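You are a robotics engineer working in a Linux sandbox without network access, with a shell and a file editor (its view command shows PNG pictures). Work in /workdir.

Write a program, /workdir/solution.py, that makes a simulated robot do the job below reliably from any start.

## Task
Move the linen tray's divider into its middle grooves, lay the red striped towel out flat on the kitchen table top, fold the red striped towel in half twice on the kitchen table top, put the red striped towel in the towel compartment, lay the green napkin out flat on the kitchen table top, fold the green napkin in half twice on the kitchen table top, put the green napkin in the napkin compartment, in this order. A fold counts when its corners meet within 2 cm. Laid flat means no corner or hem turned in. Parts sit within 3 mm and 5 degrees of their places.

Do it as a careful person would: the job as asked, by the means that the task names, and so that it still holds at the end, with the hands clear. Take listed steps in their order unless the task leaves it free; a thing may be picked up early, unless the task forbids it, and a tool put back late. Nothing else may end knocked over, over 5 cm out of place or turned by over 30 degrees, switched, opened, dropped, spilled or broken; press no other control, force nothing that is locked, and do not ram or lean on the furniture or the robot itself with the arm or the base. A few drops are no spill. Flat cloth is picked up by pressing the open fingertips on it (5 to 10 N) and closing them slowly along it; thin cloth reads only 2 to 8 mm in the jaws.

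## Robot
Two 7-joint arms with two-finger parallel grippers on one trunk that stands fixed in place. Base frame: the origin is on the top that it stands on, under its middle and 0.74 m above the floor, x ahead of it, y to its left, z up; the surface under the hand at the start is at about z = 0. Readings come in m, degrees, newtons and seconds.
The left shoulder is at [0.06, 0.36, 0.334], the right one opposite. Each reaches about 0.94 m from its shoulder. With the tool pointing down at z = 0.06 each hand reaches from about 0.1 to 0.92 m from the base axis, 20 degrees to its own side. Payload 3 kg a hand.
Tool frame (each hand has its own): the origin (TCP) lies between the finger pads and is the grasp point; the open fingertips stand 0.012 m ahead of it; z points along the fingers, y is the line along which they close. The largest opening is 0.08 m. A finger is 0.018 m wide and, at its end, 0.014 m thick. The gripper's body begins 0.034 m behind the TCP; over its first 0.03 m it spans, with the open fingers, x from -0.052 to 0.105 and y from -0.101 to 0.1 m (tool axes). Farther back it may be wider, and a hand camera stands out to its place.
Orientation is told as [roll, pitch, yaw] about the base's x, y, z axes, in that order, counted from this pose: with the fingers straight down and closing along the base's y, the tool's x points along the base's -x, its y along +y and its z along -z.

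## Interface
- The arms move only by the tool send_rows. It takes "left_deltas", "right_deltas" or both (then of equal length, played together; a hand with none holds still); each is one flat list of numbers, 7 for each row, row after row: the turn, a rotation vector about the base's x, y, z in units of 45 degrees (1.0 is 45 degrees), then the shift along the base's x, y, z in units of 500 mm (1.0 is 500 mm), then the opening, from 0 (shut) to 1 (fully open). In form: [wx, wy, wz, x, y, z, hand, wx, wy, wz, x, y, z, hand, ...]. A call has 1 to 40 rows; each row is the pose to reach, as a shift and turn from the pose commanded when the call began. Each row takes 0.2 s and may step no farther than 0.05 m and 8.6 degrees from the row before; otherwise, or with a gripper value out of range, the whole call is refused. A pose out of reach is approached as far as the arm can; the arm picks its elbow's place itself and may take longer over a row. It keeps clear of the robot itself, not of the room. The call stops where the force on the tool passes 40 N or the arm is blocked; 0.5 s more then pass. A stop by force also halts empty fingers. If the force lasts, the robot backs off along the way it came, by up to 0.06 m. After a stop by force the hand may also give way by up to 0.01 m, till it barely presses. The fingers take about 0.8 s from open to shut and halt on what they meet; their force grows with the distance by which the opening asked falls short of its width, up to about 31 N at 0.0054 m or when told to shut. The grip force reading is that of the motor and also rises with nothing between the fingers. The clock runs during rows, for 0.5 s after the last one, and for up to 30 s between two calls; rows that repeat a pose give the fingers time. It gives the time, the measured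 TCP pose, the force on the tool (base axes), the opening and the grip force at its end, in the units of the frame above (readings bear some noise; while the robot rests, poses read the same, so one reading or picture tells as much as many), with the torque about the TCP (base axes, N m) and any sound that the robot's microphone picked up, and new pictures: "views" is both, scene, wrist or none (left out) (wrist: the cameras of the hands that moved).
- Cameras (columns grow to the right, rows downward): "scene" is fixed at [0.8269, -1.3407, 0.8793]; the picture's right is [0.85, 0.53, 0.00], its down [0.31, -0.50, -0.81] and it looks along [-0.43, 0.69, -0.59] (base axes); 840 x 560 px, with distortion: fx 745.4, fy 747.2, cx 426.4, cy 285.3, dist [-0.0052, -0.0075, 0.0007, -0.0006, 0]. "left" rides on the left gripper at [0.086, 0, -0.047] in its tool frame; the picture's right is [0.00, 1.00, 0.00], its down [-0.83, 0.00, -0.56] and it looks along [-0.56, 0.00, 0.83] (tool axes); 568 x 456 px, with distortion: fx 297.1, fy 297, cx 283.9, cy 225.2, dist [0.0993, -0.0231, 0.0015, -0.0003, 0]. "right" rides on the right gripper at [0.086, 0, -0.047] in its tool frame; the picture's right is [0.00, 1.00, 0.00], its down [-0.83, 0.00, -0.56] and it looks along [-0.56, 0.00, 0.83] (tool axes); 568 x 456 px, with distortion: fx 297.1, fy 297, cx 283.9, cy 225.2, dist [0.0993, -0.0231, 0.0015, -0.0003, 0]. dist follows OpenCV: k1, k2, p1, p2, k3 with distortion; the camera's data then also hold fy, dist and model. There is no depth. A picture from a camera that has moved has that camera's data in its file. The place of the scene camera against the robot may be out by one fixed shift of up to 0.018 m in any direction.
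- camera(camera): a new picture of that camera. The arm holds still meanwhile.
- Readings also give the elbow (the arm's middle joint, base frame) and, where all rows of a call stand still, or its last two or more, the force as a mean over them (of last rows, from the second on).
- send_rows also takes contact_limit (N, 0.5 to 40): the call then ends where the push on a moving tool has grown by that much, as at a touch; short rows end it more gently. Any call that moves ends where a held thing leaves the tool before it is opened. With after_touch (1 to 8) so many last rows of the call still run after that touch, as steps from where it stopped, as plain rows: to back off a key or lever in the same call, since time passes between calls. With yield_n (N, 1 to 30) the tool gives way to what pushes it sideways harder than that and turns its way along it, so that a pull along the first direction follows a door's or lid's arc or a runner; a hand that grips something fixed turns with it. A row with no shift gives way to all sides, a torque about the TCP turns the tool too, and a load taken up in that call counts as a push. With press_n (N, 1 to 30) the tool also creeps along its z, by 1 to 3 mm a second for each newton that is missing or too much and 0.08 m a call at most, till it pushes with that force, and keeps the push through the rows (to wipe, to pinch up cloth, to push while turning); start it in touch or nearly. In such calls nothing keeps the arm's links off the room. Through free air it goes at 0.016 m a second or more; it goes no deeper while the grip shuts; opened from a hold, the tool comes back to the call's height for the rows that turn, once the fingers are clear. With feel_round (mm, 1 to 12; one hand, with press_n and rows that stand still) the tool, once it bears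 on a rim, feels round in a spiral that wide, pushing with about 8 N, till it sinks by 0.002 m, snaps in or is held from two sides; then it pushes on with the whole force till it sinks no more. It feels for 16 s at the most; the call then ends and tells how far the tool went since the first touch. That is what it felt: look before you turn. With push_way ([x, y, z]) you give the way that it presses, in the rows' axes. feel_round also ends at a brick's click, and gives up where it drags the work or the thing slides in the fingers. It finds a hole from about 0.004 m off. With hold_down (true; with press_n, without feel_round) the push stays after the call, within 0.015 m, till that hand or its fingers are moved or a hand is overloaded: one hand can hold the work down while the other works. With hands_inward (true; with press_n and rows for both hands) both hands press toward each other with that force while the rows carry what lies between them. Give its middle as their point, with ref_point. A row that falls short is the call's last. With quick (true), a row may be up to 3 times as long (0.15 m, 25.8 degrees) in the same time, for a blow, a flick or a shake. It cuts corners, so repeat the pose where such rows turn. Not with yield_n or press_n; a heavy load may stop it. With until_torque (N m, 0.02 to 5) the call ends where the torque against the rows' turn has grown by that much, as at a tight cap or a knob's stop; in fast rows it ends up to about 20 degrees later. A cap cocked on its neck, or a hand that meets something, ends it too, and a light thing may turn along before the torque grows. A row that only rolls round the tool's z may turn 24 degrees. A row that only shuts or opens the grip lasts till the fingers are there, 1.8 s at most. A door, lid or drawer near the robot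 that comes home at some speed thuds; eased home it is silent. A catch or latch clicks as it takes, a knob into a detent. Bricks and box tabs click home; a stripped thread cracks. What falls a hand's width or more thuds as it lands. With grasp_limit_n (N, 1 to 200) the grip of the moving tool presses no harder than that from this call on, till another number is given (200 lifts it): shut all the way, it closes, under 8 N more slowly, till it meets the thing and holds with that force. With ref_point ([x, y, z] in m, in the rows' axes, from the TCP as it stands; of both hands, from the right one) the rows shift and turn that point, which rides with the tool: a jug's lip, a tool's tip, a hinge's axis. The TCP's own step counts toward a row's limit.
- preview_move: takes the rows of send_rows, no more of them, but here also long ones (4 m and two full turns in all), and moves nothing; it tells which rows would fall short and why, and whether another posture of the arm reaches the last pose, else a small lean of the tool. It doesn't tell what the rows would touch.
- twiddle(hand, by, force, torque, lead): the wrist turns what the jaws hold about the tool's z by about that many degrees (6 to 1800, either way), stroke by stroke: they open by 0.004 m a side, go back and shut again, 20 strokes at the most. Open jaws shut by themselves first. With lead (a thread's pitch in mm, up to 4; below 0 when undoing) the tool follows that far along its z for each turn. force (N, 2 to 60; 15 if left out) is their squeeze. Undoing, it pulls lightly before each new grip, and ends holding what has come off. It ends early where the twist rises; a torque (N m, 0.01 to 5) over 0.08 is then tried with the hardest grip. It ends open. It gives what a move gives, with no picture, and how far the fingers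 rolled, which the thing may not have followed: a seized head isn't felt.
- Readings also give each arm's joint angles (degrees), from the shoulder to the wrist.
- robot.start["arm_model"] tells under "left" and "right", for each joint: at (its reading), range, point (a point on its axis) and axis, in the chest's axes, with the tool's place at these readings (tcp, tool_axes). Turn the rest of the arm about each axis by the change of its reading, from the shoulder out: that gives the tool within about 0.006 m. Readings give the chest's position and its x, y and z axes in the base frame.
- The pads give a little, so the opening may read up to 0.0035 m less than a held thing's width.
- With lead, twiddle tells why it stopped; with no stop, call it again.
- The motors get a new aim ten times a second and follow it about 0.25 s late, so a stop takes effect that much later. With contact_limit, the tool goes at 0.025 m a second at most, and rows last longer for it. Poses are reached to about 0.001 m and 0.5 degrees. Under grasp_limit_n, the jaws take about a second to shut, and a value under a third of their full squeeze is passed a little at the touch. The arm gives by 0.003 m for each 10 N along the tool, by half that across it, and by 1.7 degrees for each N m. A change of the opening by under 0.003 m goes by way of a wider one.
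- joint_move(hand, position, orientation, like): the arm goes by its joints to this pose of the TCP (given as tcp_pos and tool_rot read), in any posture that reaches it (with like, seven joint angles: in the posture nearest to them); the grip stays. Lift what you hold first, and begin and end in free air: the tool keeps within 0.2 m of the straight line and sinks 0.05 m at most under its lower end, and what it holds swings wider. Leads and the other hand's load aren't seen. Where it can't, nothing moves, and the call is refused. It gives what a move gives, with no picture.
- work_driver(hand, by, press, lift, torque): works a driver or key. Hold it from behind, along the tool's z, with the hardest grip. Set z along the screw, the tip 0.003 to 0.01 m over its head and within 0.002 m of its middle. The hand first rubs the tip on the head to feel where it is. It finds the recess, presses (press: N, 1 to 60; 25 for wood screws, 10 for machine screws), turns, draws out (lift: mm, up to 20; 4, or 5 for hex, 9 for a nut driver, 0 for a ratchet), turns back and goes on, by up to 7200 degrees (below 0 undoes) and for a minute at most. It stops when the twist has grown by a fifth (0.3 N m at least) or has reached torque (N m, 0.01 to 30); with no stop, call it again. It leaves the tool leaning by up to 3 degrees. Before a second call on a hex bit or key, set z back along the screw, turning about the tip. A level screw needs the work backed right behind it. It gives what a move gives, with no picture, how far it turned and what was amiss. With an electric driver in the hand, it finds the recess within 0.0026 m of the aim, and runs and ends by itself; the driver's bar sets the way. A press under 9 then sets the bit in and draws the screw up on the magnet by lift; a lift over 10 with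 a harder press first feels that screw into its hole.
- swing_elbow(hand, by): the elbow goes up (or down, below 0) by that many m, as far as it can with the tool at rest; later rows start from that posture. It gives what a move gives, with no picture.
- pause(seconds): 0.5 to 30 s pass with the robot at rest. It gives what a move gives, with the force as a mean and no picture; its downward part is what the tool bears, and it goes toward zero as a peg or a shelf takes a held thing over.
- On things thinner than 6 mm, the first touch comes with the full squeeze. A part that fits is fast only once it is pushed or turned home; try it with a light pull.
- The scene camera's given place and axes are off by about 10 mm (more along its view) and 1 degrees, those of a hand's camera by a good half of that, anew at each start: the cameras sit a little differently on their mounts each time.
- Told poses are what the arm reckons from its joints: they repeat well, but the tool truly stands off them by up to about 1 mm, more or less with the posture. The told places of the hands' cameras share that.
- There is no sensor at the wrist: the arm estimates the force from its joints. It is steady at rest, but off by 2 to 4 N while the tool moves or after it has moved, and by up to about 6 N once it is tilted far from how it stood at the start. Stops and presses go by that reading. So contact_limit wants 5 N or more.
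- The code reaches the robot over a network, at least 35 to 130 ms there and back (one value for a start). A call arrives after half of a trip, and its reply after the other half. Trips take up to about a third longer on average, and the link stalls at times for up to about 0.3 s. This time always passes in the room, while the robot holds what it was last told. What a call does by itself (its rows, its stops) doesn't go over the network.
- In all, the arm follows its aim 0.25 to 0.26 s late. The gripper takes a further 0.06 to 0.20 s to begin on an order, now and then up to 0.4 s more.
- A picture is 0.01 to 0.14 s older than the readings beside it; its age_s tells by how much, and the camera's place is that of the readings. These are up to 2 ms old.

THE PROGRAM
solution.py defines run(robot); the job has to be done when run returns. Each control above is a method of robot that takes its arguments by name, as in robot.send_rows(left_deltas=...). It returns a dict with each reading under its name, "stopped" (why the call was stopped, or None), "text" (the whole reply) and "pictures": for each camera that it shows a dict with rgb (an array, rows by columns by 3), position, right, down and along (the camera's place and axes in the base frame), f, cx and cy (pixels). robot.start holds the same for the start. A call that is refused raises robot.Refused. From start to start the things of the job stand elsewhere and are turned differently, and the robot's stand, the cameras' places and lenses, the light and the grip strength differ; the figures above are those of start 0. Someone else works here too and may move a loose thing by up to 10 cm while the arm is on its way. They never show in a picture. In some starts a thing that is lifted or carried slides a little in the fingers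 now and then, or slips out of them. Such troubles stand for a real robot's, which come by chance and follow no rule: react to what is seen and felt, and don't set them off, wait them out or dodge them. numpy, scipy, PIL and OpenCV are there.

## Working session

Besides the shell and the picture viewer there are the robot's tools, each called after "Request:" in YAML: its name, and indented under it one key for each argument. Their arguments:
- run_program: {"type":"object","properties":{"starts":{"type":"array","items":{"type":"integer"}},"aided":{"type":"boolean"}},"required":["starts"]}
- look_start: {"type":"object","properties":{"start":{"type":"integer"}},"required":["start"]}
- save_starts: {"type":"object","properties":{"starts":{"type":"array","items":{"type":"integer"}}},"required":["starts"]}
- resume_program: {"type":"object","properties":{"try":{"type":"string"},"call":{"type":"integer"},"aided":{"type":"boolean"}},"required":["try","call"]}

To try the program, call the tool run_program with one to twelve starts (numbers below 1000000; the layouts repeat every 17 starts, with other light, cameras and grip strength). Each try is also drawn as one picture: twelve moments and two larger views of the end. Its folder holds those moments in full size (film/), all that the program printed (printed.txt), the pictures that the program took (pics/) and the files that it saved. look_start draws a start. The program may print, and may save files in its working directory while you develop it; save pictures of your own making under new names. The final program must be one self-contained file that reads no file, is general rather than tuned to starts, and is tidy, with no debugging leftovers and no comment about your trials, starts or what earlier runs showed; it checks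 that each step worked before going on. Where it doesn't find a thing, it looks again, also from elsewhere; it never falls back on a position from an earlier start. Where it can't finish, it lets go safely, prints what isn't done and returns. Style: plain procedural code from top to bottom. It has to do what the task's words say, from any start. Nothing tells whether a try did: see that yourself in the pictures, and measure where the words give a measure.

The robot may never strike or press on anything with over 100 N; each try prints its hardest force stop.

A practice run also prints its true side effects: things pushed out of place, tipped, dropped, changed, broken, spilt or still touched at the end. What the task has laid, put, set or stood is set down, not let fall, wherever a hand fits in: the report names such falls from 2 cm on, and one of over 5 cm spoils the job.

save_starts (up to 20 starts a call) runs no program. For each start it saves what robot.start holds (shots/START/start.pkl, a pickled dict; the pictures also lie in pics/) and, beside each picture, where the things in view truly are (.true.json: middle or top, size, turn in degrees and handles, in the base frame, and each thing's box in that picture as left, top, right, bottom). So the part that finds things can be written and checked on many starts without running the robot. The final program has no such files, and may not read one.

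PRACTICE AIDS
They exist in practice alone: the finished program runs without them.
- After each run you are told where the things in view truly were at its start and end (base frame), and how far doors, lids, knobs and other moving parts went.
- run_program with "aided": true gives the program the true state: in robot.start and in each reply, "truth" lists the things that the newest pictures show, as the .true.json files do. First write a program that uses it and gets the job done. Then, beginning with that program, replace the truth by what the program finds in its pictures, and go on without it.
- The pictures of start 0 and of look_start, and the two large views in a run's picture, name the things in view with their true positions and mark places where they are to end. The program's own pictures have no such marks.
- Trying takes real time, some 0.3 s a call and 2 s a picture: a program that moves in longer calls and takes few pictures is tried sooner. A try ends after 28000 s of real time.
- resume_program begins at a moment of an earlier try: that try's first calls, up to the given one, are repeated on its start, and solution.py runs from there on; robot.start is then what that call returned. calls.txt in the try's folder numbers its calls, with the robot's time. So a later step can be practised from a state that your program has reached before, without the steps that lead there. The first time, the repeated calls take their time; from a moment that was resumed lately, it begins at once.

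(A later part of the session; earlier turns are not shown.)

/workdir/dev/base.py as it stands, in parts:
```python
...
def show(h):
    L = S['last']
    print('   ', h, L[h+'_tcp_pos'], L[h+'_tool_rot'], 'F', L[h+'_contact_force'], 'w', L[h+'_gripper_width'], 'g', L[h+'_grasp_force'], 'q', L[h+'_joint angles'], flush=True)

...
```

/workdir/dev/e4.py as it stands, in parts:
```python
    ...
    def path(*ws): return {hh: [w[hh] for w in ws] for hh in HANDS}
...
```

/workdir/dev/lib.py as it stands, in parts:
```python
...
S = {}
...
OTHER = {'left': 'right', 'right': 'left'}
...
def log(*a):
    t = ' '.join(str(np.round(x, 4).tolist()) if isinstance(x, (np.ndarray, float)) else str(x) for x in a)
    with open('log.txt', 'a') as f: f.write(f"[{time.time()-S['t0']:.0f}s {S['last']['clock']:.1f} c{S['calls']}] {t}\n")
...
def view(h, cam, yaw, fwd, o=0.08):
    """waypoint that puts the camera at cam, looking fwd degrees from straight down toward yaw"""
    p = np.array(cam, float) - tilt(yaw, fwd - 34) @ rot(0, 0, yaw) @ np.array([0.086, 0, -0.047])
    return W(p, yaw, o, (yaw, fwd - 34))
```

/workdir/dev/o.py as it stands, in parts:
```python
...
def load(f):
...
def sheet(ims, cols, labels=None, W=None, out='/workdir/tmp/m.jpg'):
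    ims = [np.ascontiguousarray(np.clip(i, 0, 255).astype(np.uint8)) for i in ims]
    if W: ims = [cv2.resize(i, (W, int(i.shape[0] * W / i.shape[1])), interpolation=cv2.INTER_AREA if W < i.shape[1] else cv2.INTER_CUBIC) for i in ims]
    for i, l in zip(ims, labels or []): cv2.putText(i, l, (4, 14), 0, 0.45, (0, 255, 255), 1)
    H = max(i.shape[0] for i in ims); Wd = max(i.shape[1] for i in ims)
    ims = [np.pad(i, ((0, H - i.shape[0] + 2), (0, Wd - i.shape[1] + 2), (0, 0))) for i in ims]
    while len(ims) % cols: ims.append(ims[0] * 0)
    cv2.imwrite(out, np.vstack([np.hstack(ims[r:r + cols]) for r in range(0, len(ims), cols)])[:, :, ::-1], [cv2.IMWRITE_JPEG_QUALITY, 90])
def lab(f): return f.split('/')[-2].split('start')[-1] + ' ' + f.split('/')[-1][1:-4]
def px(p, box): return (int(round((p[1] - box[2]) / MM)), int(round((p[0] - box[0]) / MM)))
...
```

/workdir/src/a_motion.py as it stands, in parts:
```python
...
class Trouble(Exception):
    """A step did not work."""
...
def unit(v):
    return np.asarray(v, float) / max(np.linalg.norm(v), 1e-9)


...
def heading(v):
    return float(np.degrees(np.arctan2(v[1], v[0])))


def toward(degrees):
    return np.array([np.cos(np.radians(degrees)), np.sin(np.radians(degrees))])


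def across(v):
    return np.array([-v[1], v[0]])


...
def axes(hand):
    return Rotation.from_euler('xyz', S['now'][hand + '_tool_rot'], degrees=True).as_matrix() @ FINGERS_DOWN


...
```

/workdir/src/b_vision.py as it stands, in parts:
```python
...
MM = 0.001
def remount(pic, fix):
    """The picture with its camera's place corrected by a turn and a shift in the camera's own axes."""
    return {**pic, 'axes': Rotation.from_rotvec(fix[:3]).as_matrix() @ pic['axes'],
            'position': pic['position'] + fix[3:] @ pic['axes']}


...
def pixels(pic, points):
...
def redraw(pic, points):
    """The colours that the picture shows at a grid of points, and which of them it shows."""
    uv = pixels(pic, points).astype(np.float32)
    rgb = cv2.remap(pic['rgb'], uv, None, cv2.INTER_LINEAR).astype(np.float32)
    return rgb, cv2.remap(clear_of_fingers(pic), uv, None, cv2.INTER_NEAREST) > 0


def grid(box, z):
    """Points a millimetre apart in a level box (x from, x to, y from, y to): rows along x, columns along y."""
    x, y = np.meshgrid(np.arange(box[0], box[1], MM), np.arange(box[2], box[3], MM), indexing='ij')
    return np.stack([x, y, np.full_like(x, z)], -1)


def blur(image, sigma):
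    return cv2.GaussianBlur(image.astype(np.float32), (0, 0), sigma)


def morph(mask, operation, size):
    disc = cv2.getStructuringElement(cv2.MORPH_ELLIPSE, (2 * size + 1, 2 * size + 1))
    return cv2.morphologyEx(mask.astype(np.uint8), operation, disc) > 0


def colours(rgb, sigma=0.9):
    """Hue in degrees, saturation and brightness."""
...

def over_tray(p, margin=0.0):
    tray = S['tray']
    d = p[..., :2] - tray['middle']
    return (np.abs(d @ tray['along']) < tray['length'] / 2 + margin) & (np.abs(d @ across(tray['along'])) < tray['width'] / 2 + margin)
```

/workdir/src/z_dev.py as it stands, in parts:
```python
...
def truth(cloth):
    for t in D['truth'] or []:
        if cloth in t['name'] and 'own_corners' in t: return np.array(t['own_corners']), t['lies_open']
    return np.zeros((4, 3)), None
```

View /workdir/tmp/m1.jpg

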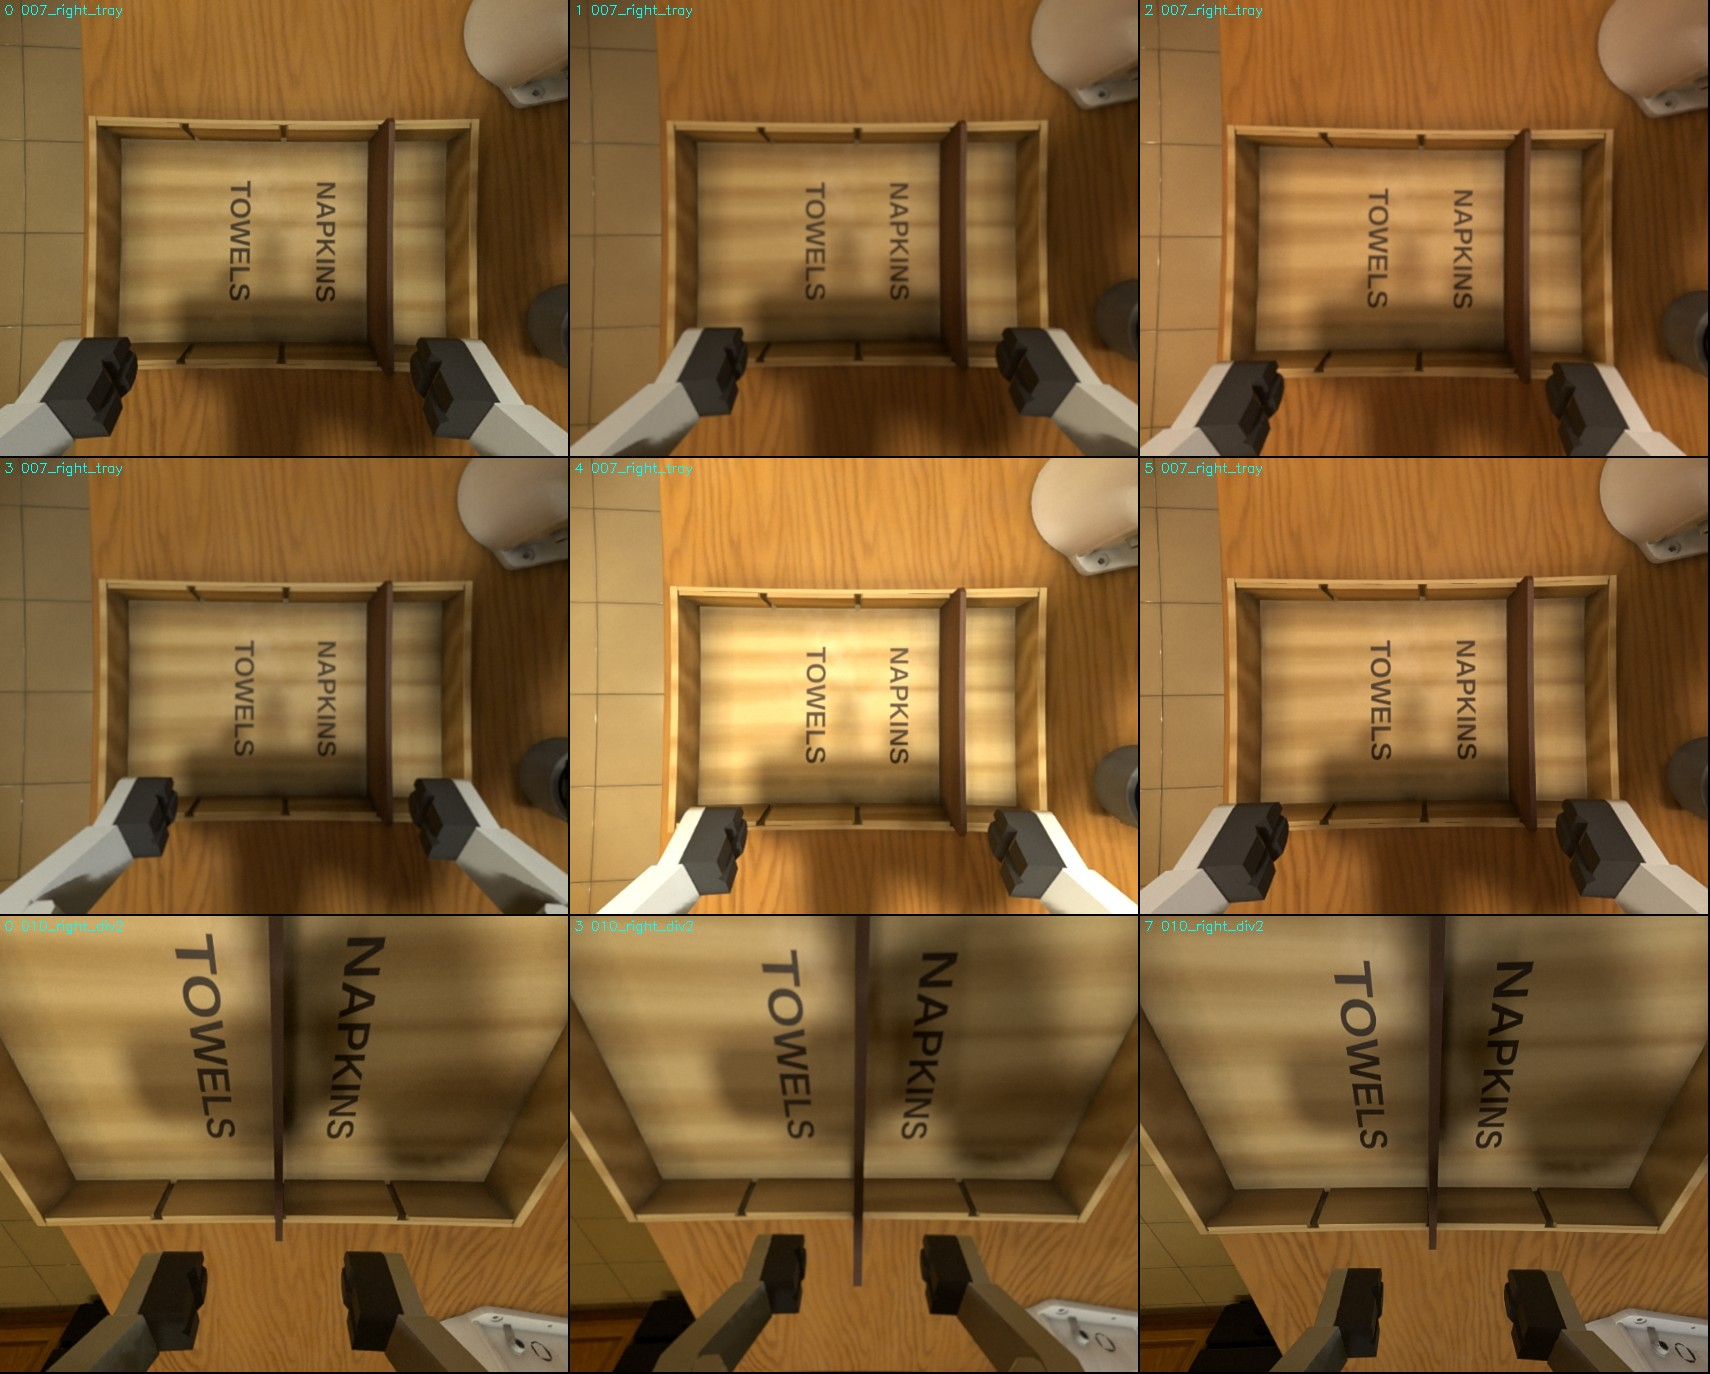

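View /workdir/tmp/m.jpg

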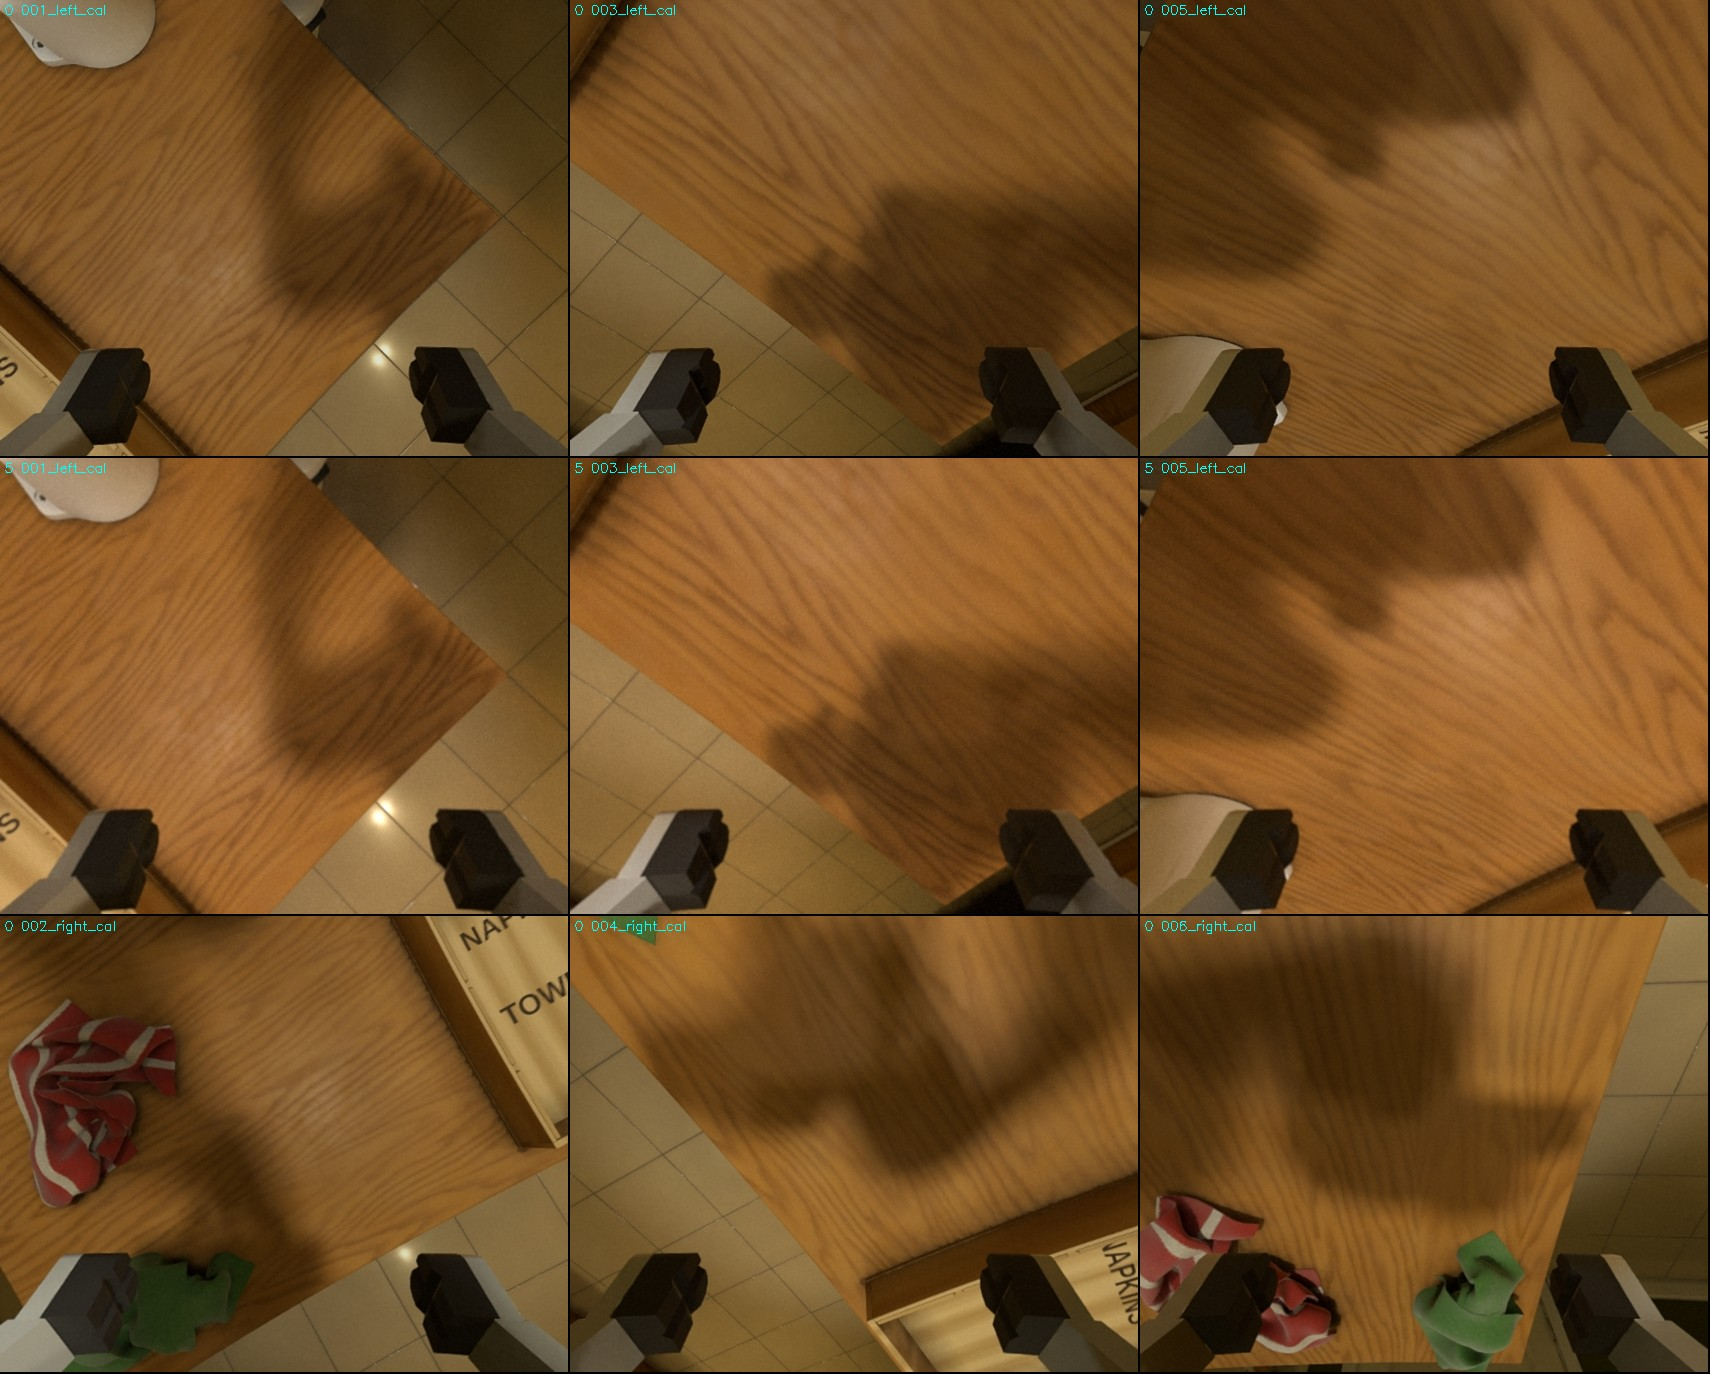

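```bash
cd /workdir; cat > tmp/t.py <<'E'
import sys; sys.path.insert(0,'dev')
from o import *
ims=[];labs=[]
for f in sorted(glob.glob('runs/00[45]_start*/s*_side.pkl')):
    try: d=load(f)
    except Exception as e: continue
    holder = OTHER[d['hand']]
    top = tcp(holder)
    kind = open(os.path.dirname(f)+'/log.txt').readline().split()[-1]
    C,_=truth(kind)
    dist=np.linalg.norm(C-top,axis=1)
    if dist.min()<0.06:
        im=d['pic']['rgb'].copy()
        for p in C: cv2.circle(im, tuple(pixels(d['pic'],p).astype(int).tolist()), 4, (0,120,255), 1)
        u=int(pixels(d['pic'],top-[0,0,0.3])[0])
        ims.append(im[:, max(0,u-110):u+110]); labs.append(lab(f))
        print(lab(f), kind, np.round(C-top,2).tolist())
sheet(ims,6,labs,300)
E
python3 tmp/t.py
```

```text
0 017_right_side towel [[-0.02, 0.07, -0.4], [0.04, 0.01, -0.51], [0.06, 0.0, -0.26], [-0.0, 0.0, 0.02]]
10 017_right_side towel [[0.04, 0.05, -0.29], [0.0, -0.0, -0.0], [0.04, -0.03, -0.41], [-0.06, -0.01, -0.53]]
11 027_right_side towel [[0.03, 0.07, -0.36], [-0.0, -0.05, -0.49], [0.03, 0.0, -0.3], [0.03, 0.02, -0.02]]
3 019_right_side napkin [[0.03, 0.0, -0.3], [-0.05, -0.0, -0.44], [0.05, -0.0, -0.3], [-0.01, 0.01, -0.0]]
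4 021_right_side towel [[-0.03, 0.01, -0.53], [-0.06, -0.04, -0.42], [-0.0, 0.0, -0.01], [0.02, 0.02, -0.29]]
7 013_left_side napkin [[0.09, 0.04, -0.21], [-0.03, 0.03, -0.17], [0.0, -0.04, -0.02], [0.07, 0.05, -0.07]]
7 017_right_side napkin [[0.01, -0.01, -0.01], [0.02, 0.03, -0.31], [-0.01, -0.0, -0.44], [0.08, 0.03, -0.26]]
8 013_left_side napkin [[0.05, 0.03, -0.2], [0.01, 0.06, -0.14], [-0.03, -0.02, -0.04], [0.06, 0.08, -0.12]]
```

View /workdir/tmp/m.jpg

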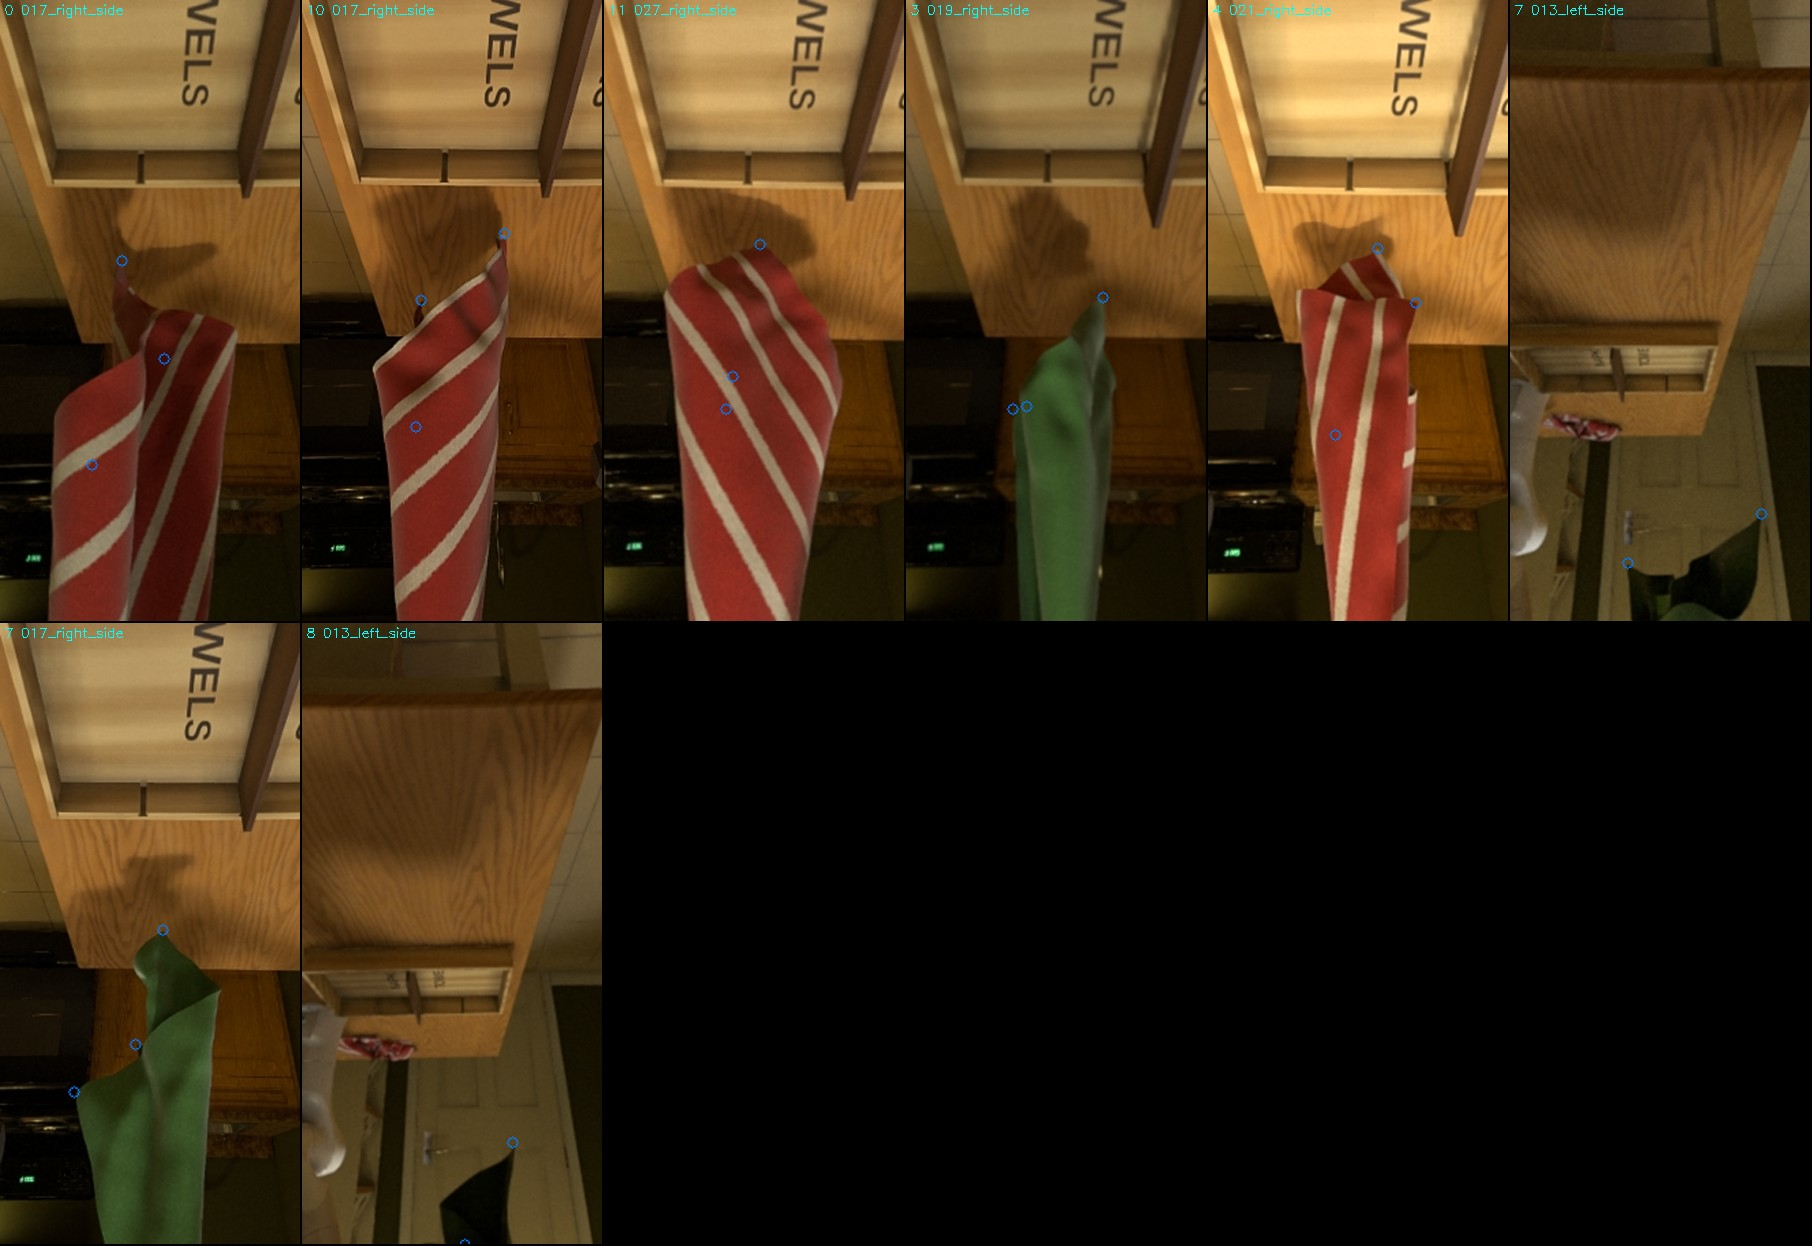

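```bash
cd /workdir; python3 - <<'E'
s=open('src/b_vision.py').read()
i=s.index('def over_tray(')
s=s[:i].rstrip()+'\n'
open('src/b_vision.py','w').write(s)
E
cat > src/c_room.py <<'E'


# ---------------------------------------------------------------- seeing the table and the tray

TRAY_LENGTH, TRAY_WIDTH, TRAY_RIM, TRAY_FLOOR = 0.424, 0.276, 0.055, 0.006
DIVIDER_TOP = 0.084


def table_edge(pic, box, axis):
    """Where an edge of the table crosses a box: its x (axis 0) or its y (axis 1)."""
    rgb, seen = redraw(pic, grid(box, 0))
    hue, saturation, _ = colours(rgb)
    wood_hue, wood_saturation = S['wood'][pic['hand']]
    unlike = np.clip(np.abs(hue - wood_hue) / 10 + np.abs(saturation - wood_saturation) / 0.2, 0, 2)
    profile = np.ma.median(np.ma.array(unlike, mask=~seen), axis=1 - axis)
    if box[2 * axis] < 0:
        step = (profile[:-6] - profile[6:]).filled(0)
    else:
        step = (profile[6:] - profile[:-6]).filled(0)
    if step.max() < 0.3:
        raise Trouble('an edge of the table was not found')
    return box[2 * axis] + (np.argmax(step) + 3) * MM


def in_tray(tray, along, sideways, z):
    """Points given in the tray's own axes."""
    along, sideways, z = np.broadcast_arrays(along, sideways, z)
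    xy = tray['middle'] + along[..., None] * tray['along'] + sideways[..., None] * across(tray['along'])
    return np.concatenate([xy, z[..., None]], -1)


def over_tray(p, margin=0.0):
    d = np.asarray(p)[..., :2] - S['tray']['middle']
    along = S['tray']['along']
    return (np.abs(d @ along) < TRAY_LENGTH / 2 + margin) & (np.abs(d @ across(along)) < TRAY_WIDTH / 2 + margin)


def lightness(pic, points):
    rgb, seen = redraw(pic, points)
    return np.log(rgb[..., 1] + 6), seen


def rim_fit(pic, middle, angle, reach, cell):
    """The best place near middle for the tray's light rim at one angle, and how well it fits."""
    tray = {'middle': middle, 'along': toward(angle)}
    m, n, r = [int(round(size / cell)) for size in (TRAY_LENGTH / 2, TRAY_WIDTH / 2, reach)]
    i, j = np.ogrid[-m - r - 4:m + r + 5, -n - r - 4:n + r + 5]
    light, seen = lightness(pic, in_tray(tray, i * cell, j * cell, TRAY_RIM))
    di, dj = [np.clip(d * MM / cell, -0.03, 0.03) * morph(seen, cv2.MORPH_ERODE, 3) for d in np.gradient(blur(light, 1))]
    di, dj = cv2.blur(di.astype(np.float32), (2 * n + 1, 1)), cv2.blur(dj.astype(np.float32), (1, 2 * m + 1))
    i, j = np.ogrid[m + 4:m + 2 * r + 5, n + 4:n + 2 * r + 5]
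    fit = blur(di[i - m, j] - di[i + m, j] + dj[i, j - n] - dj[i, j + n], 0.7) / 0.12
    a, b = np.unravel_index(np.argmax(fit), fit.shape)
    return float(fit[a, b]), angle, in_tray(tray, (a - r) * cell, (b - r) * cell, 0.0)[:2]


def see_tray(pic):
    """The tray's middle and its long direction, or None."""
    fit, angle, middle = max((rim_fit(pic, pic['position'][:2], a, 0.16, 2 * MM) for a in range(-44, 45, 2)), key=lambda f: f[0])
    fit, angle, middle = max((rim_fit(pic, middle, angle + a, 0.006, MM) for a in np.arange(-2, 2.1, 0.25)), key=lambda f: f[0])
    log('tray', fit, angle, middle)
    return {'middle': middle, 'along': toward(angle)} if fit > 0.45 else None


def dark_line(pic, points, offsets, width):
    """The offset of the dark line that runs through a grid of points (a row for each offset), and its contrast."""
    profile = np.median(lightness(pic, points)[0], axis=1)
    cells = int(width / (offsets[1] - offsets[0]))
    smooth = np.convolve(profile, np.ones(cells) / cells, 'same')
    contrast = np.minimum(np.roll(smooth, cells), np.roll(smooth, -cells)) - smooth
    k = 2 * cells + np.argmax(contrast[2 * cells:-2 * cells])
    near = np.s_[k - cells:k + cells + 1]
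    weight = np.clip((smooth[k] + contrast[k] - profile[near]) / max(contrast[k], 1e-3) - 0.3, 1e-6, 0.4)
    return float(weight @ offsets[near] / weight.sum()), float(contrast[k])


def see_grooves(pic, tray):
    """The tray's place, refined on its pair of middle grooves; None if they do not show."""
    offsets = np.arange(-0.03, 0.03, 0.00025)
    ends = []
    for side in (-1, 1):
        wall = side * (TRAY_WIDTH / 2 - 0.009)
        offset, contrast = dark_line(pic, in_tray(tray, offsets[:, None], wall, np.linspace(0.025, 0.05, 12)), offsets, 0.007)
        log('groove', offset, contrast)
        if contrast < 0.12:
            return None
        ends.append(in_tray(tray, offset, wall, 0.0)[:2])
    return {'middle': (ends[0] + ends[1]) / 2, 'along': -across(unit(ends[1] - ends[0]))}


def see_divider(pic, tray):
    """Roughly how far along the tray the divider stands: where it is much redder than the tray."""
    offsets = np.arange(-TRAY_LENGTH / 2, TRAY_LENGTH / 2, MM)
    rgb, _ = redraw(pic, in_tray(tray, offsets[:, None], np.linspace(-0.1, 0.1, 40), DIVIDER_TOP - 0.004))
    hue = np.median(colours(rgb)[0], axis=1)
    brown = np.flatnonzero(hue < S['wood'][pic['hand']][0] - 7)
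    log('divider', offsets[brown[[0, -1]]] if len(brown) else None, hue.min() - S['wood'][pic['hand']][0])
    if len(brown) < 3:
        return None
    eye = (pic['position'][:2] - tray['middle']) @ tray['along']
    ends = offsets[brown[[0, -1]]] + [0.003, -0.003]
    return float(ends[np.argmax(np.abs(ends - eye))])


def word_match(ink, word):
    """How much a patch of ink, with its line running along the rows, looks like a word."""
    page = cv2.putText(np.zeros((90, 400), np.uint8), word, (10, 70), cv2.FONT_HERSHEY_SIMPLEX, 2, 255, 7)
    x, y, w, h = cv2.boundingRect(page)
    page = blur(cv2.resize(page[y:y + h, x:x + w], ink.shape[::-1], interpolation=cv2.INTER_AREA), 1.5)
    return max(np.corrcoef(blur(ink, 1.5).ravel(), view.ravel())[0, 1] for view in (page, page[::-1, ::-1]))


def read_labels(pic, tray):
    """For each cloth, the half of the tray that bears its label: 1 for the far one, -1 for the near one."""
    votes = 0
    for half in (-1, 1):
        along, sideways = np.meshgrid(half * 0.055 + np.arange(-0.04, 0.04, MM), np.arange(-0.11, 0.11, MM), indexing='ij')
        light = blur(lightness(pic, in_tray(tray, along, sideways, TRAY_FLOOR))[0], 0.7)
        ink = cv2.morphologyEx(light, cv2.MORPH_BLACKHAT, np.ones((9, 9), np.uint8))
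        x, y, w, h = cv2.boundingRect(morph(ink > 0.4 * np.percentile(ink, 98), cv2.MORPH_OPEN, 1).astype(np.uint8))
        ink = np.minimum(ink[y:y + h, x:x + w], 0.6 * np.percentile(ink, 98))
        votes += half * (word_match(ink, 'TOWELS') - word_match(ink, 'NAPKINS'))
        log('label', half, w, h, word_match(ink, 'TOWELS'), word_match(ink, 'NAPKINS'))
    return {'towel': 1 if votes > 0 else -1, 'napkin': -1 if votes > 0 else 1}
E
cat > tmp/t.py <<'E'
import sys; sys.path.insert(0,'dev')
from o import *
import o, time
o.log = lambda *a: print('   ', *[np.round(x,4) if isinstance(x,(float,np.ndarray,np.floating)) else x for x in a], end=';')
for s in range(12):
    d=load(f'runs/005_start{s}/s007_right_tray.pkl'); t0=time.time()
    t=see_tray(d['pic']); t2=see_grooves(d['pic'],t); dv=see_divider(d['pic'],t2); read_labels(d['pic'],t2)
    print('\n',s, np.round(t2['middle'],4), round(heading(t2['along']),2), dv, round(time.time()-t0,2), end=' ')
    d=load(f'runs/005_start{s}/s001_left_cal.pkl'); print(round(table_edge(d['pic'],(0.45,0.8,0.15,0.4),0),3), round(table_edge(d['pic'],(0.25,0.5,0.4,0.75),1),3), end=' ')
    d=load(glob.glob(f'runs/005_start{s}/s*_right_heap.pkl')[0]); print(round(table_edge(d['pic'],(0.1,0.55,-1.05,-0.7),1),3))
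E
python3 tmp/t.py
```

```text
    tray 0.7215 0.0 [ 0.353  -0.0966];    groove 0.0004 0.4038;    groove -0.0003 0.5659;    divider None -6.4328;    label -1 153 24 0.0653 0.8206;    label 1 154 27 0.8239 0.0946;
 0 [ 0.353  -0.0966] 0.14 None 0.64 0.608 0.536 -0.901
    tray 0.7259 0.0 [ 0.3532 -0.0958];    groove 0.0008 0.4134;    groove -0.0002 0.481;    divider None -5.322;    label -1 153 25 0.0315 0.7941;    label 1 155 27 0.852 0.0902;
 1 [ 0.3535 -0.0958] 0.23 None 0.56 0.608 0.535 -0.901
    tray 0.7108 0.25 [ 0.3569 -0.0966];    groove -0.0009 0.4392;    groove -0.0012 0.598;    divider None -5.3182;    label -1 153 25 0.0317 0.7643;    label 1 154 26 0.8146 0.0943;
 2 [ 0.3558 -0.0966] 0.32 None 0.55 0.61 0.538 -0.903
    tray 0.7344 0.25 [ 0.3539 -0.0965];    groove 0.0001 0.4459;    groove 0.0001 0.5311;    divider None -6.5312;    label -1 153 25 0.0651 0.842;    label 1 154 27 0.8234 0.0915;
 3 [ 0.3539 -0.0965] 0.24 None 0.56 0.609 0.536 -0.904
    tray 0.715 0.25 [ 0.3512 -0.0959];    groove 0.0009 0.3711;    groove 0.0015 0.4727;    divider None -6.8802;    label -1 153 24 0.0561 0.7929;    label 1 154 27 0.8108 0.0988;
 4 [ 0.3524 -0.0959] 0.1 None 0.57 0.607 0.537 -0.9
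    tray 0.7219 0.0 [ 0.3513 -0.0985];    groove 0.0006 0.4304;    groove 0.0005 0.5627;    divider None -6.8406;    label -1 153 24 0.0721 0.8182;    label 1 154 26 0.8274 0.1024;
 5 [ 0.3518 -0.0985] 0.03 None 0.54 0.606 0.535 -0.901
    tray 0.7464 0.0 [ 0.3533 -0.0965];    groove -0.0 0.4512;    groove 0.0004 0.4821;    divider None -6.4752;    label -1 153 25 0.0473 0.8039;    label 1 155 26 0.8597 0.0929;
 6 [ 0.3535 -0.0965] -0.08 None 0.53 0.609 0.537 -0.9
    tray 0.7055 0.0 [ 0.3522 -0.0968];    groove 0.0002 0.4579;    groove -0.0005 0.4979;    divider [-0.112 -0.109] -8.3959;    label -1 153 25 0.0558 0.8393;    label 1 154 27 0.8221 0.0962;
 7 [ 0.352  -0.0968] 0.14 -0.1119999999999999 0.56 0.606 0.535 -0.9
    tray 0.7393 0.0 [ 0.3533 -0.0974];    groove 0.0004 0.4165;    groove 0.0004 0.4923;    divider None -6.8139;    label -1 153 25 0.052 0.8409;    label 1 154 27 0.812 0.0946;
 8 [ 0.3538 -0.0974] -0.01 None 0.54 0.609 0.536 -0.9
    tray 0.7162 0.25 [ 0.3514 -0.0965];    groove 0.0004 0.5012;    groove 0.0009 0.6004;    divider None -5.8421;    label -1 153 25 0.0523 0.8054;    label 1 155 27 0.8588 0.096;
 9 [ 0.3521 -0.0965] 0.14 None 0.55 0.606 0.534 -0.9
    tray 0.7401 0.0 [ 0.3525 -0.096 ];    groove 0.0002 0.4997;    groove -0.0002 0.5759;    divider None -6.1815;    label -1 153 25 0.0471 0.8211;    label 1 154 27 0.8136 0.0952;
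 10 [ 0.3525 -0.096 ] 0.08 None 0.55 0.608 0.535 -1.034
    tray 0.7341 0.25 [ 0.3519 -0.0957];    groove 0.0006 0.4599;    groove 0.0011 0.4581;    divider [-0.111 -0.11 ] -7.6574;    label -1 154 24 0.0591 0.8263;    label 1 154 27 0.8236 0.0986;
 11 [ 0.3528 -0.0957] 0.14 None 0.55 0.608 0.536 -0.901
```

```bash
cd /workdir; cat > tmp/t.py <<'E'
import sys; sys.path.insert(0,'dev')
from o import *
ims=[]
for s in (0,2):
    d=load(f'runs/005_start{s}/s001_left_cal.pkl'); box=(0.45,0.7,0.35,0.6)
    im=np.ascontiguousarray(redraw(d['pic'],grid(box,0))[0].astype(np.uint8))
    for p in [(0.598,0.45),(0.5,0.526)]: cv2.circle(im,px(p,box),2,(0,255,255),-1)
    ims.append(im)
for s in (0,10):
    d=load(glob.glob(f'runs/005_start{s}/s*_right_heap.pkl')[0]); box=(0.1,0.7,-1.1,-0.5)
    ims.append(redraw(d['pic'],grid(box,0))[0])
for s in (0,4):
    for t in ('div0','div1'):
        ims.append(load(glob.glob(f'runs/005_start{s}/s*_right_{t}.pkl')[0])['pic']['rgb'])
sheet(ims,4,None,420)
E
python3 tmp/t.py
```

```text
(no output)
```

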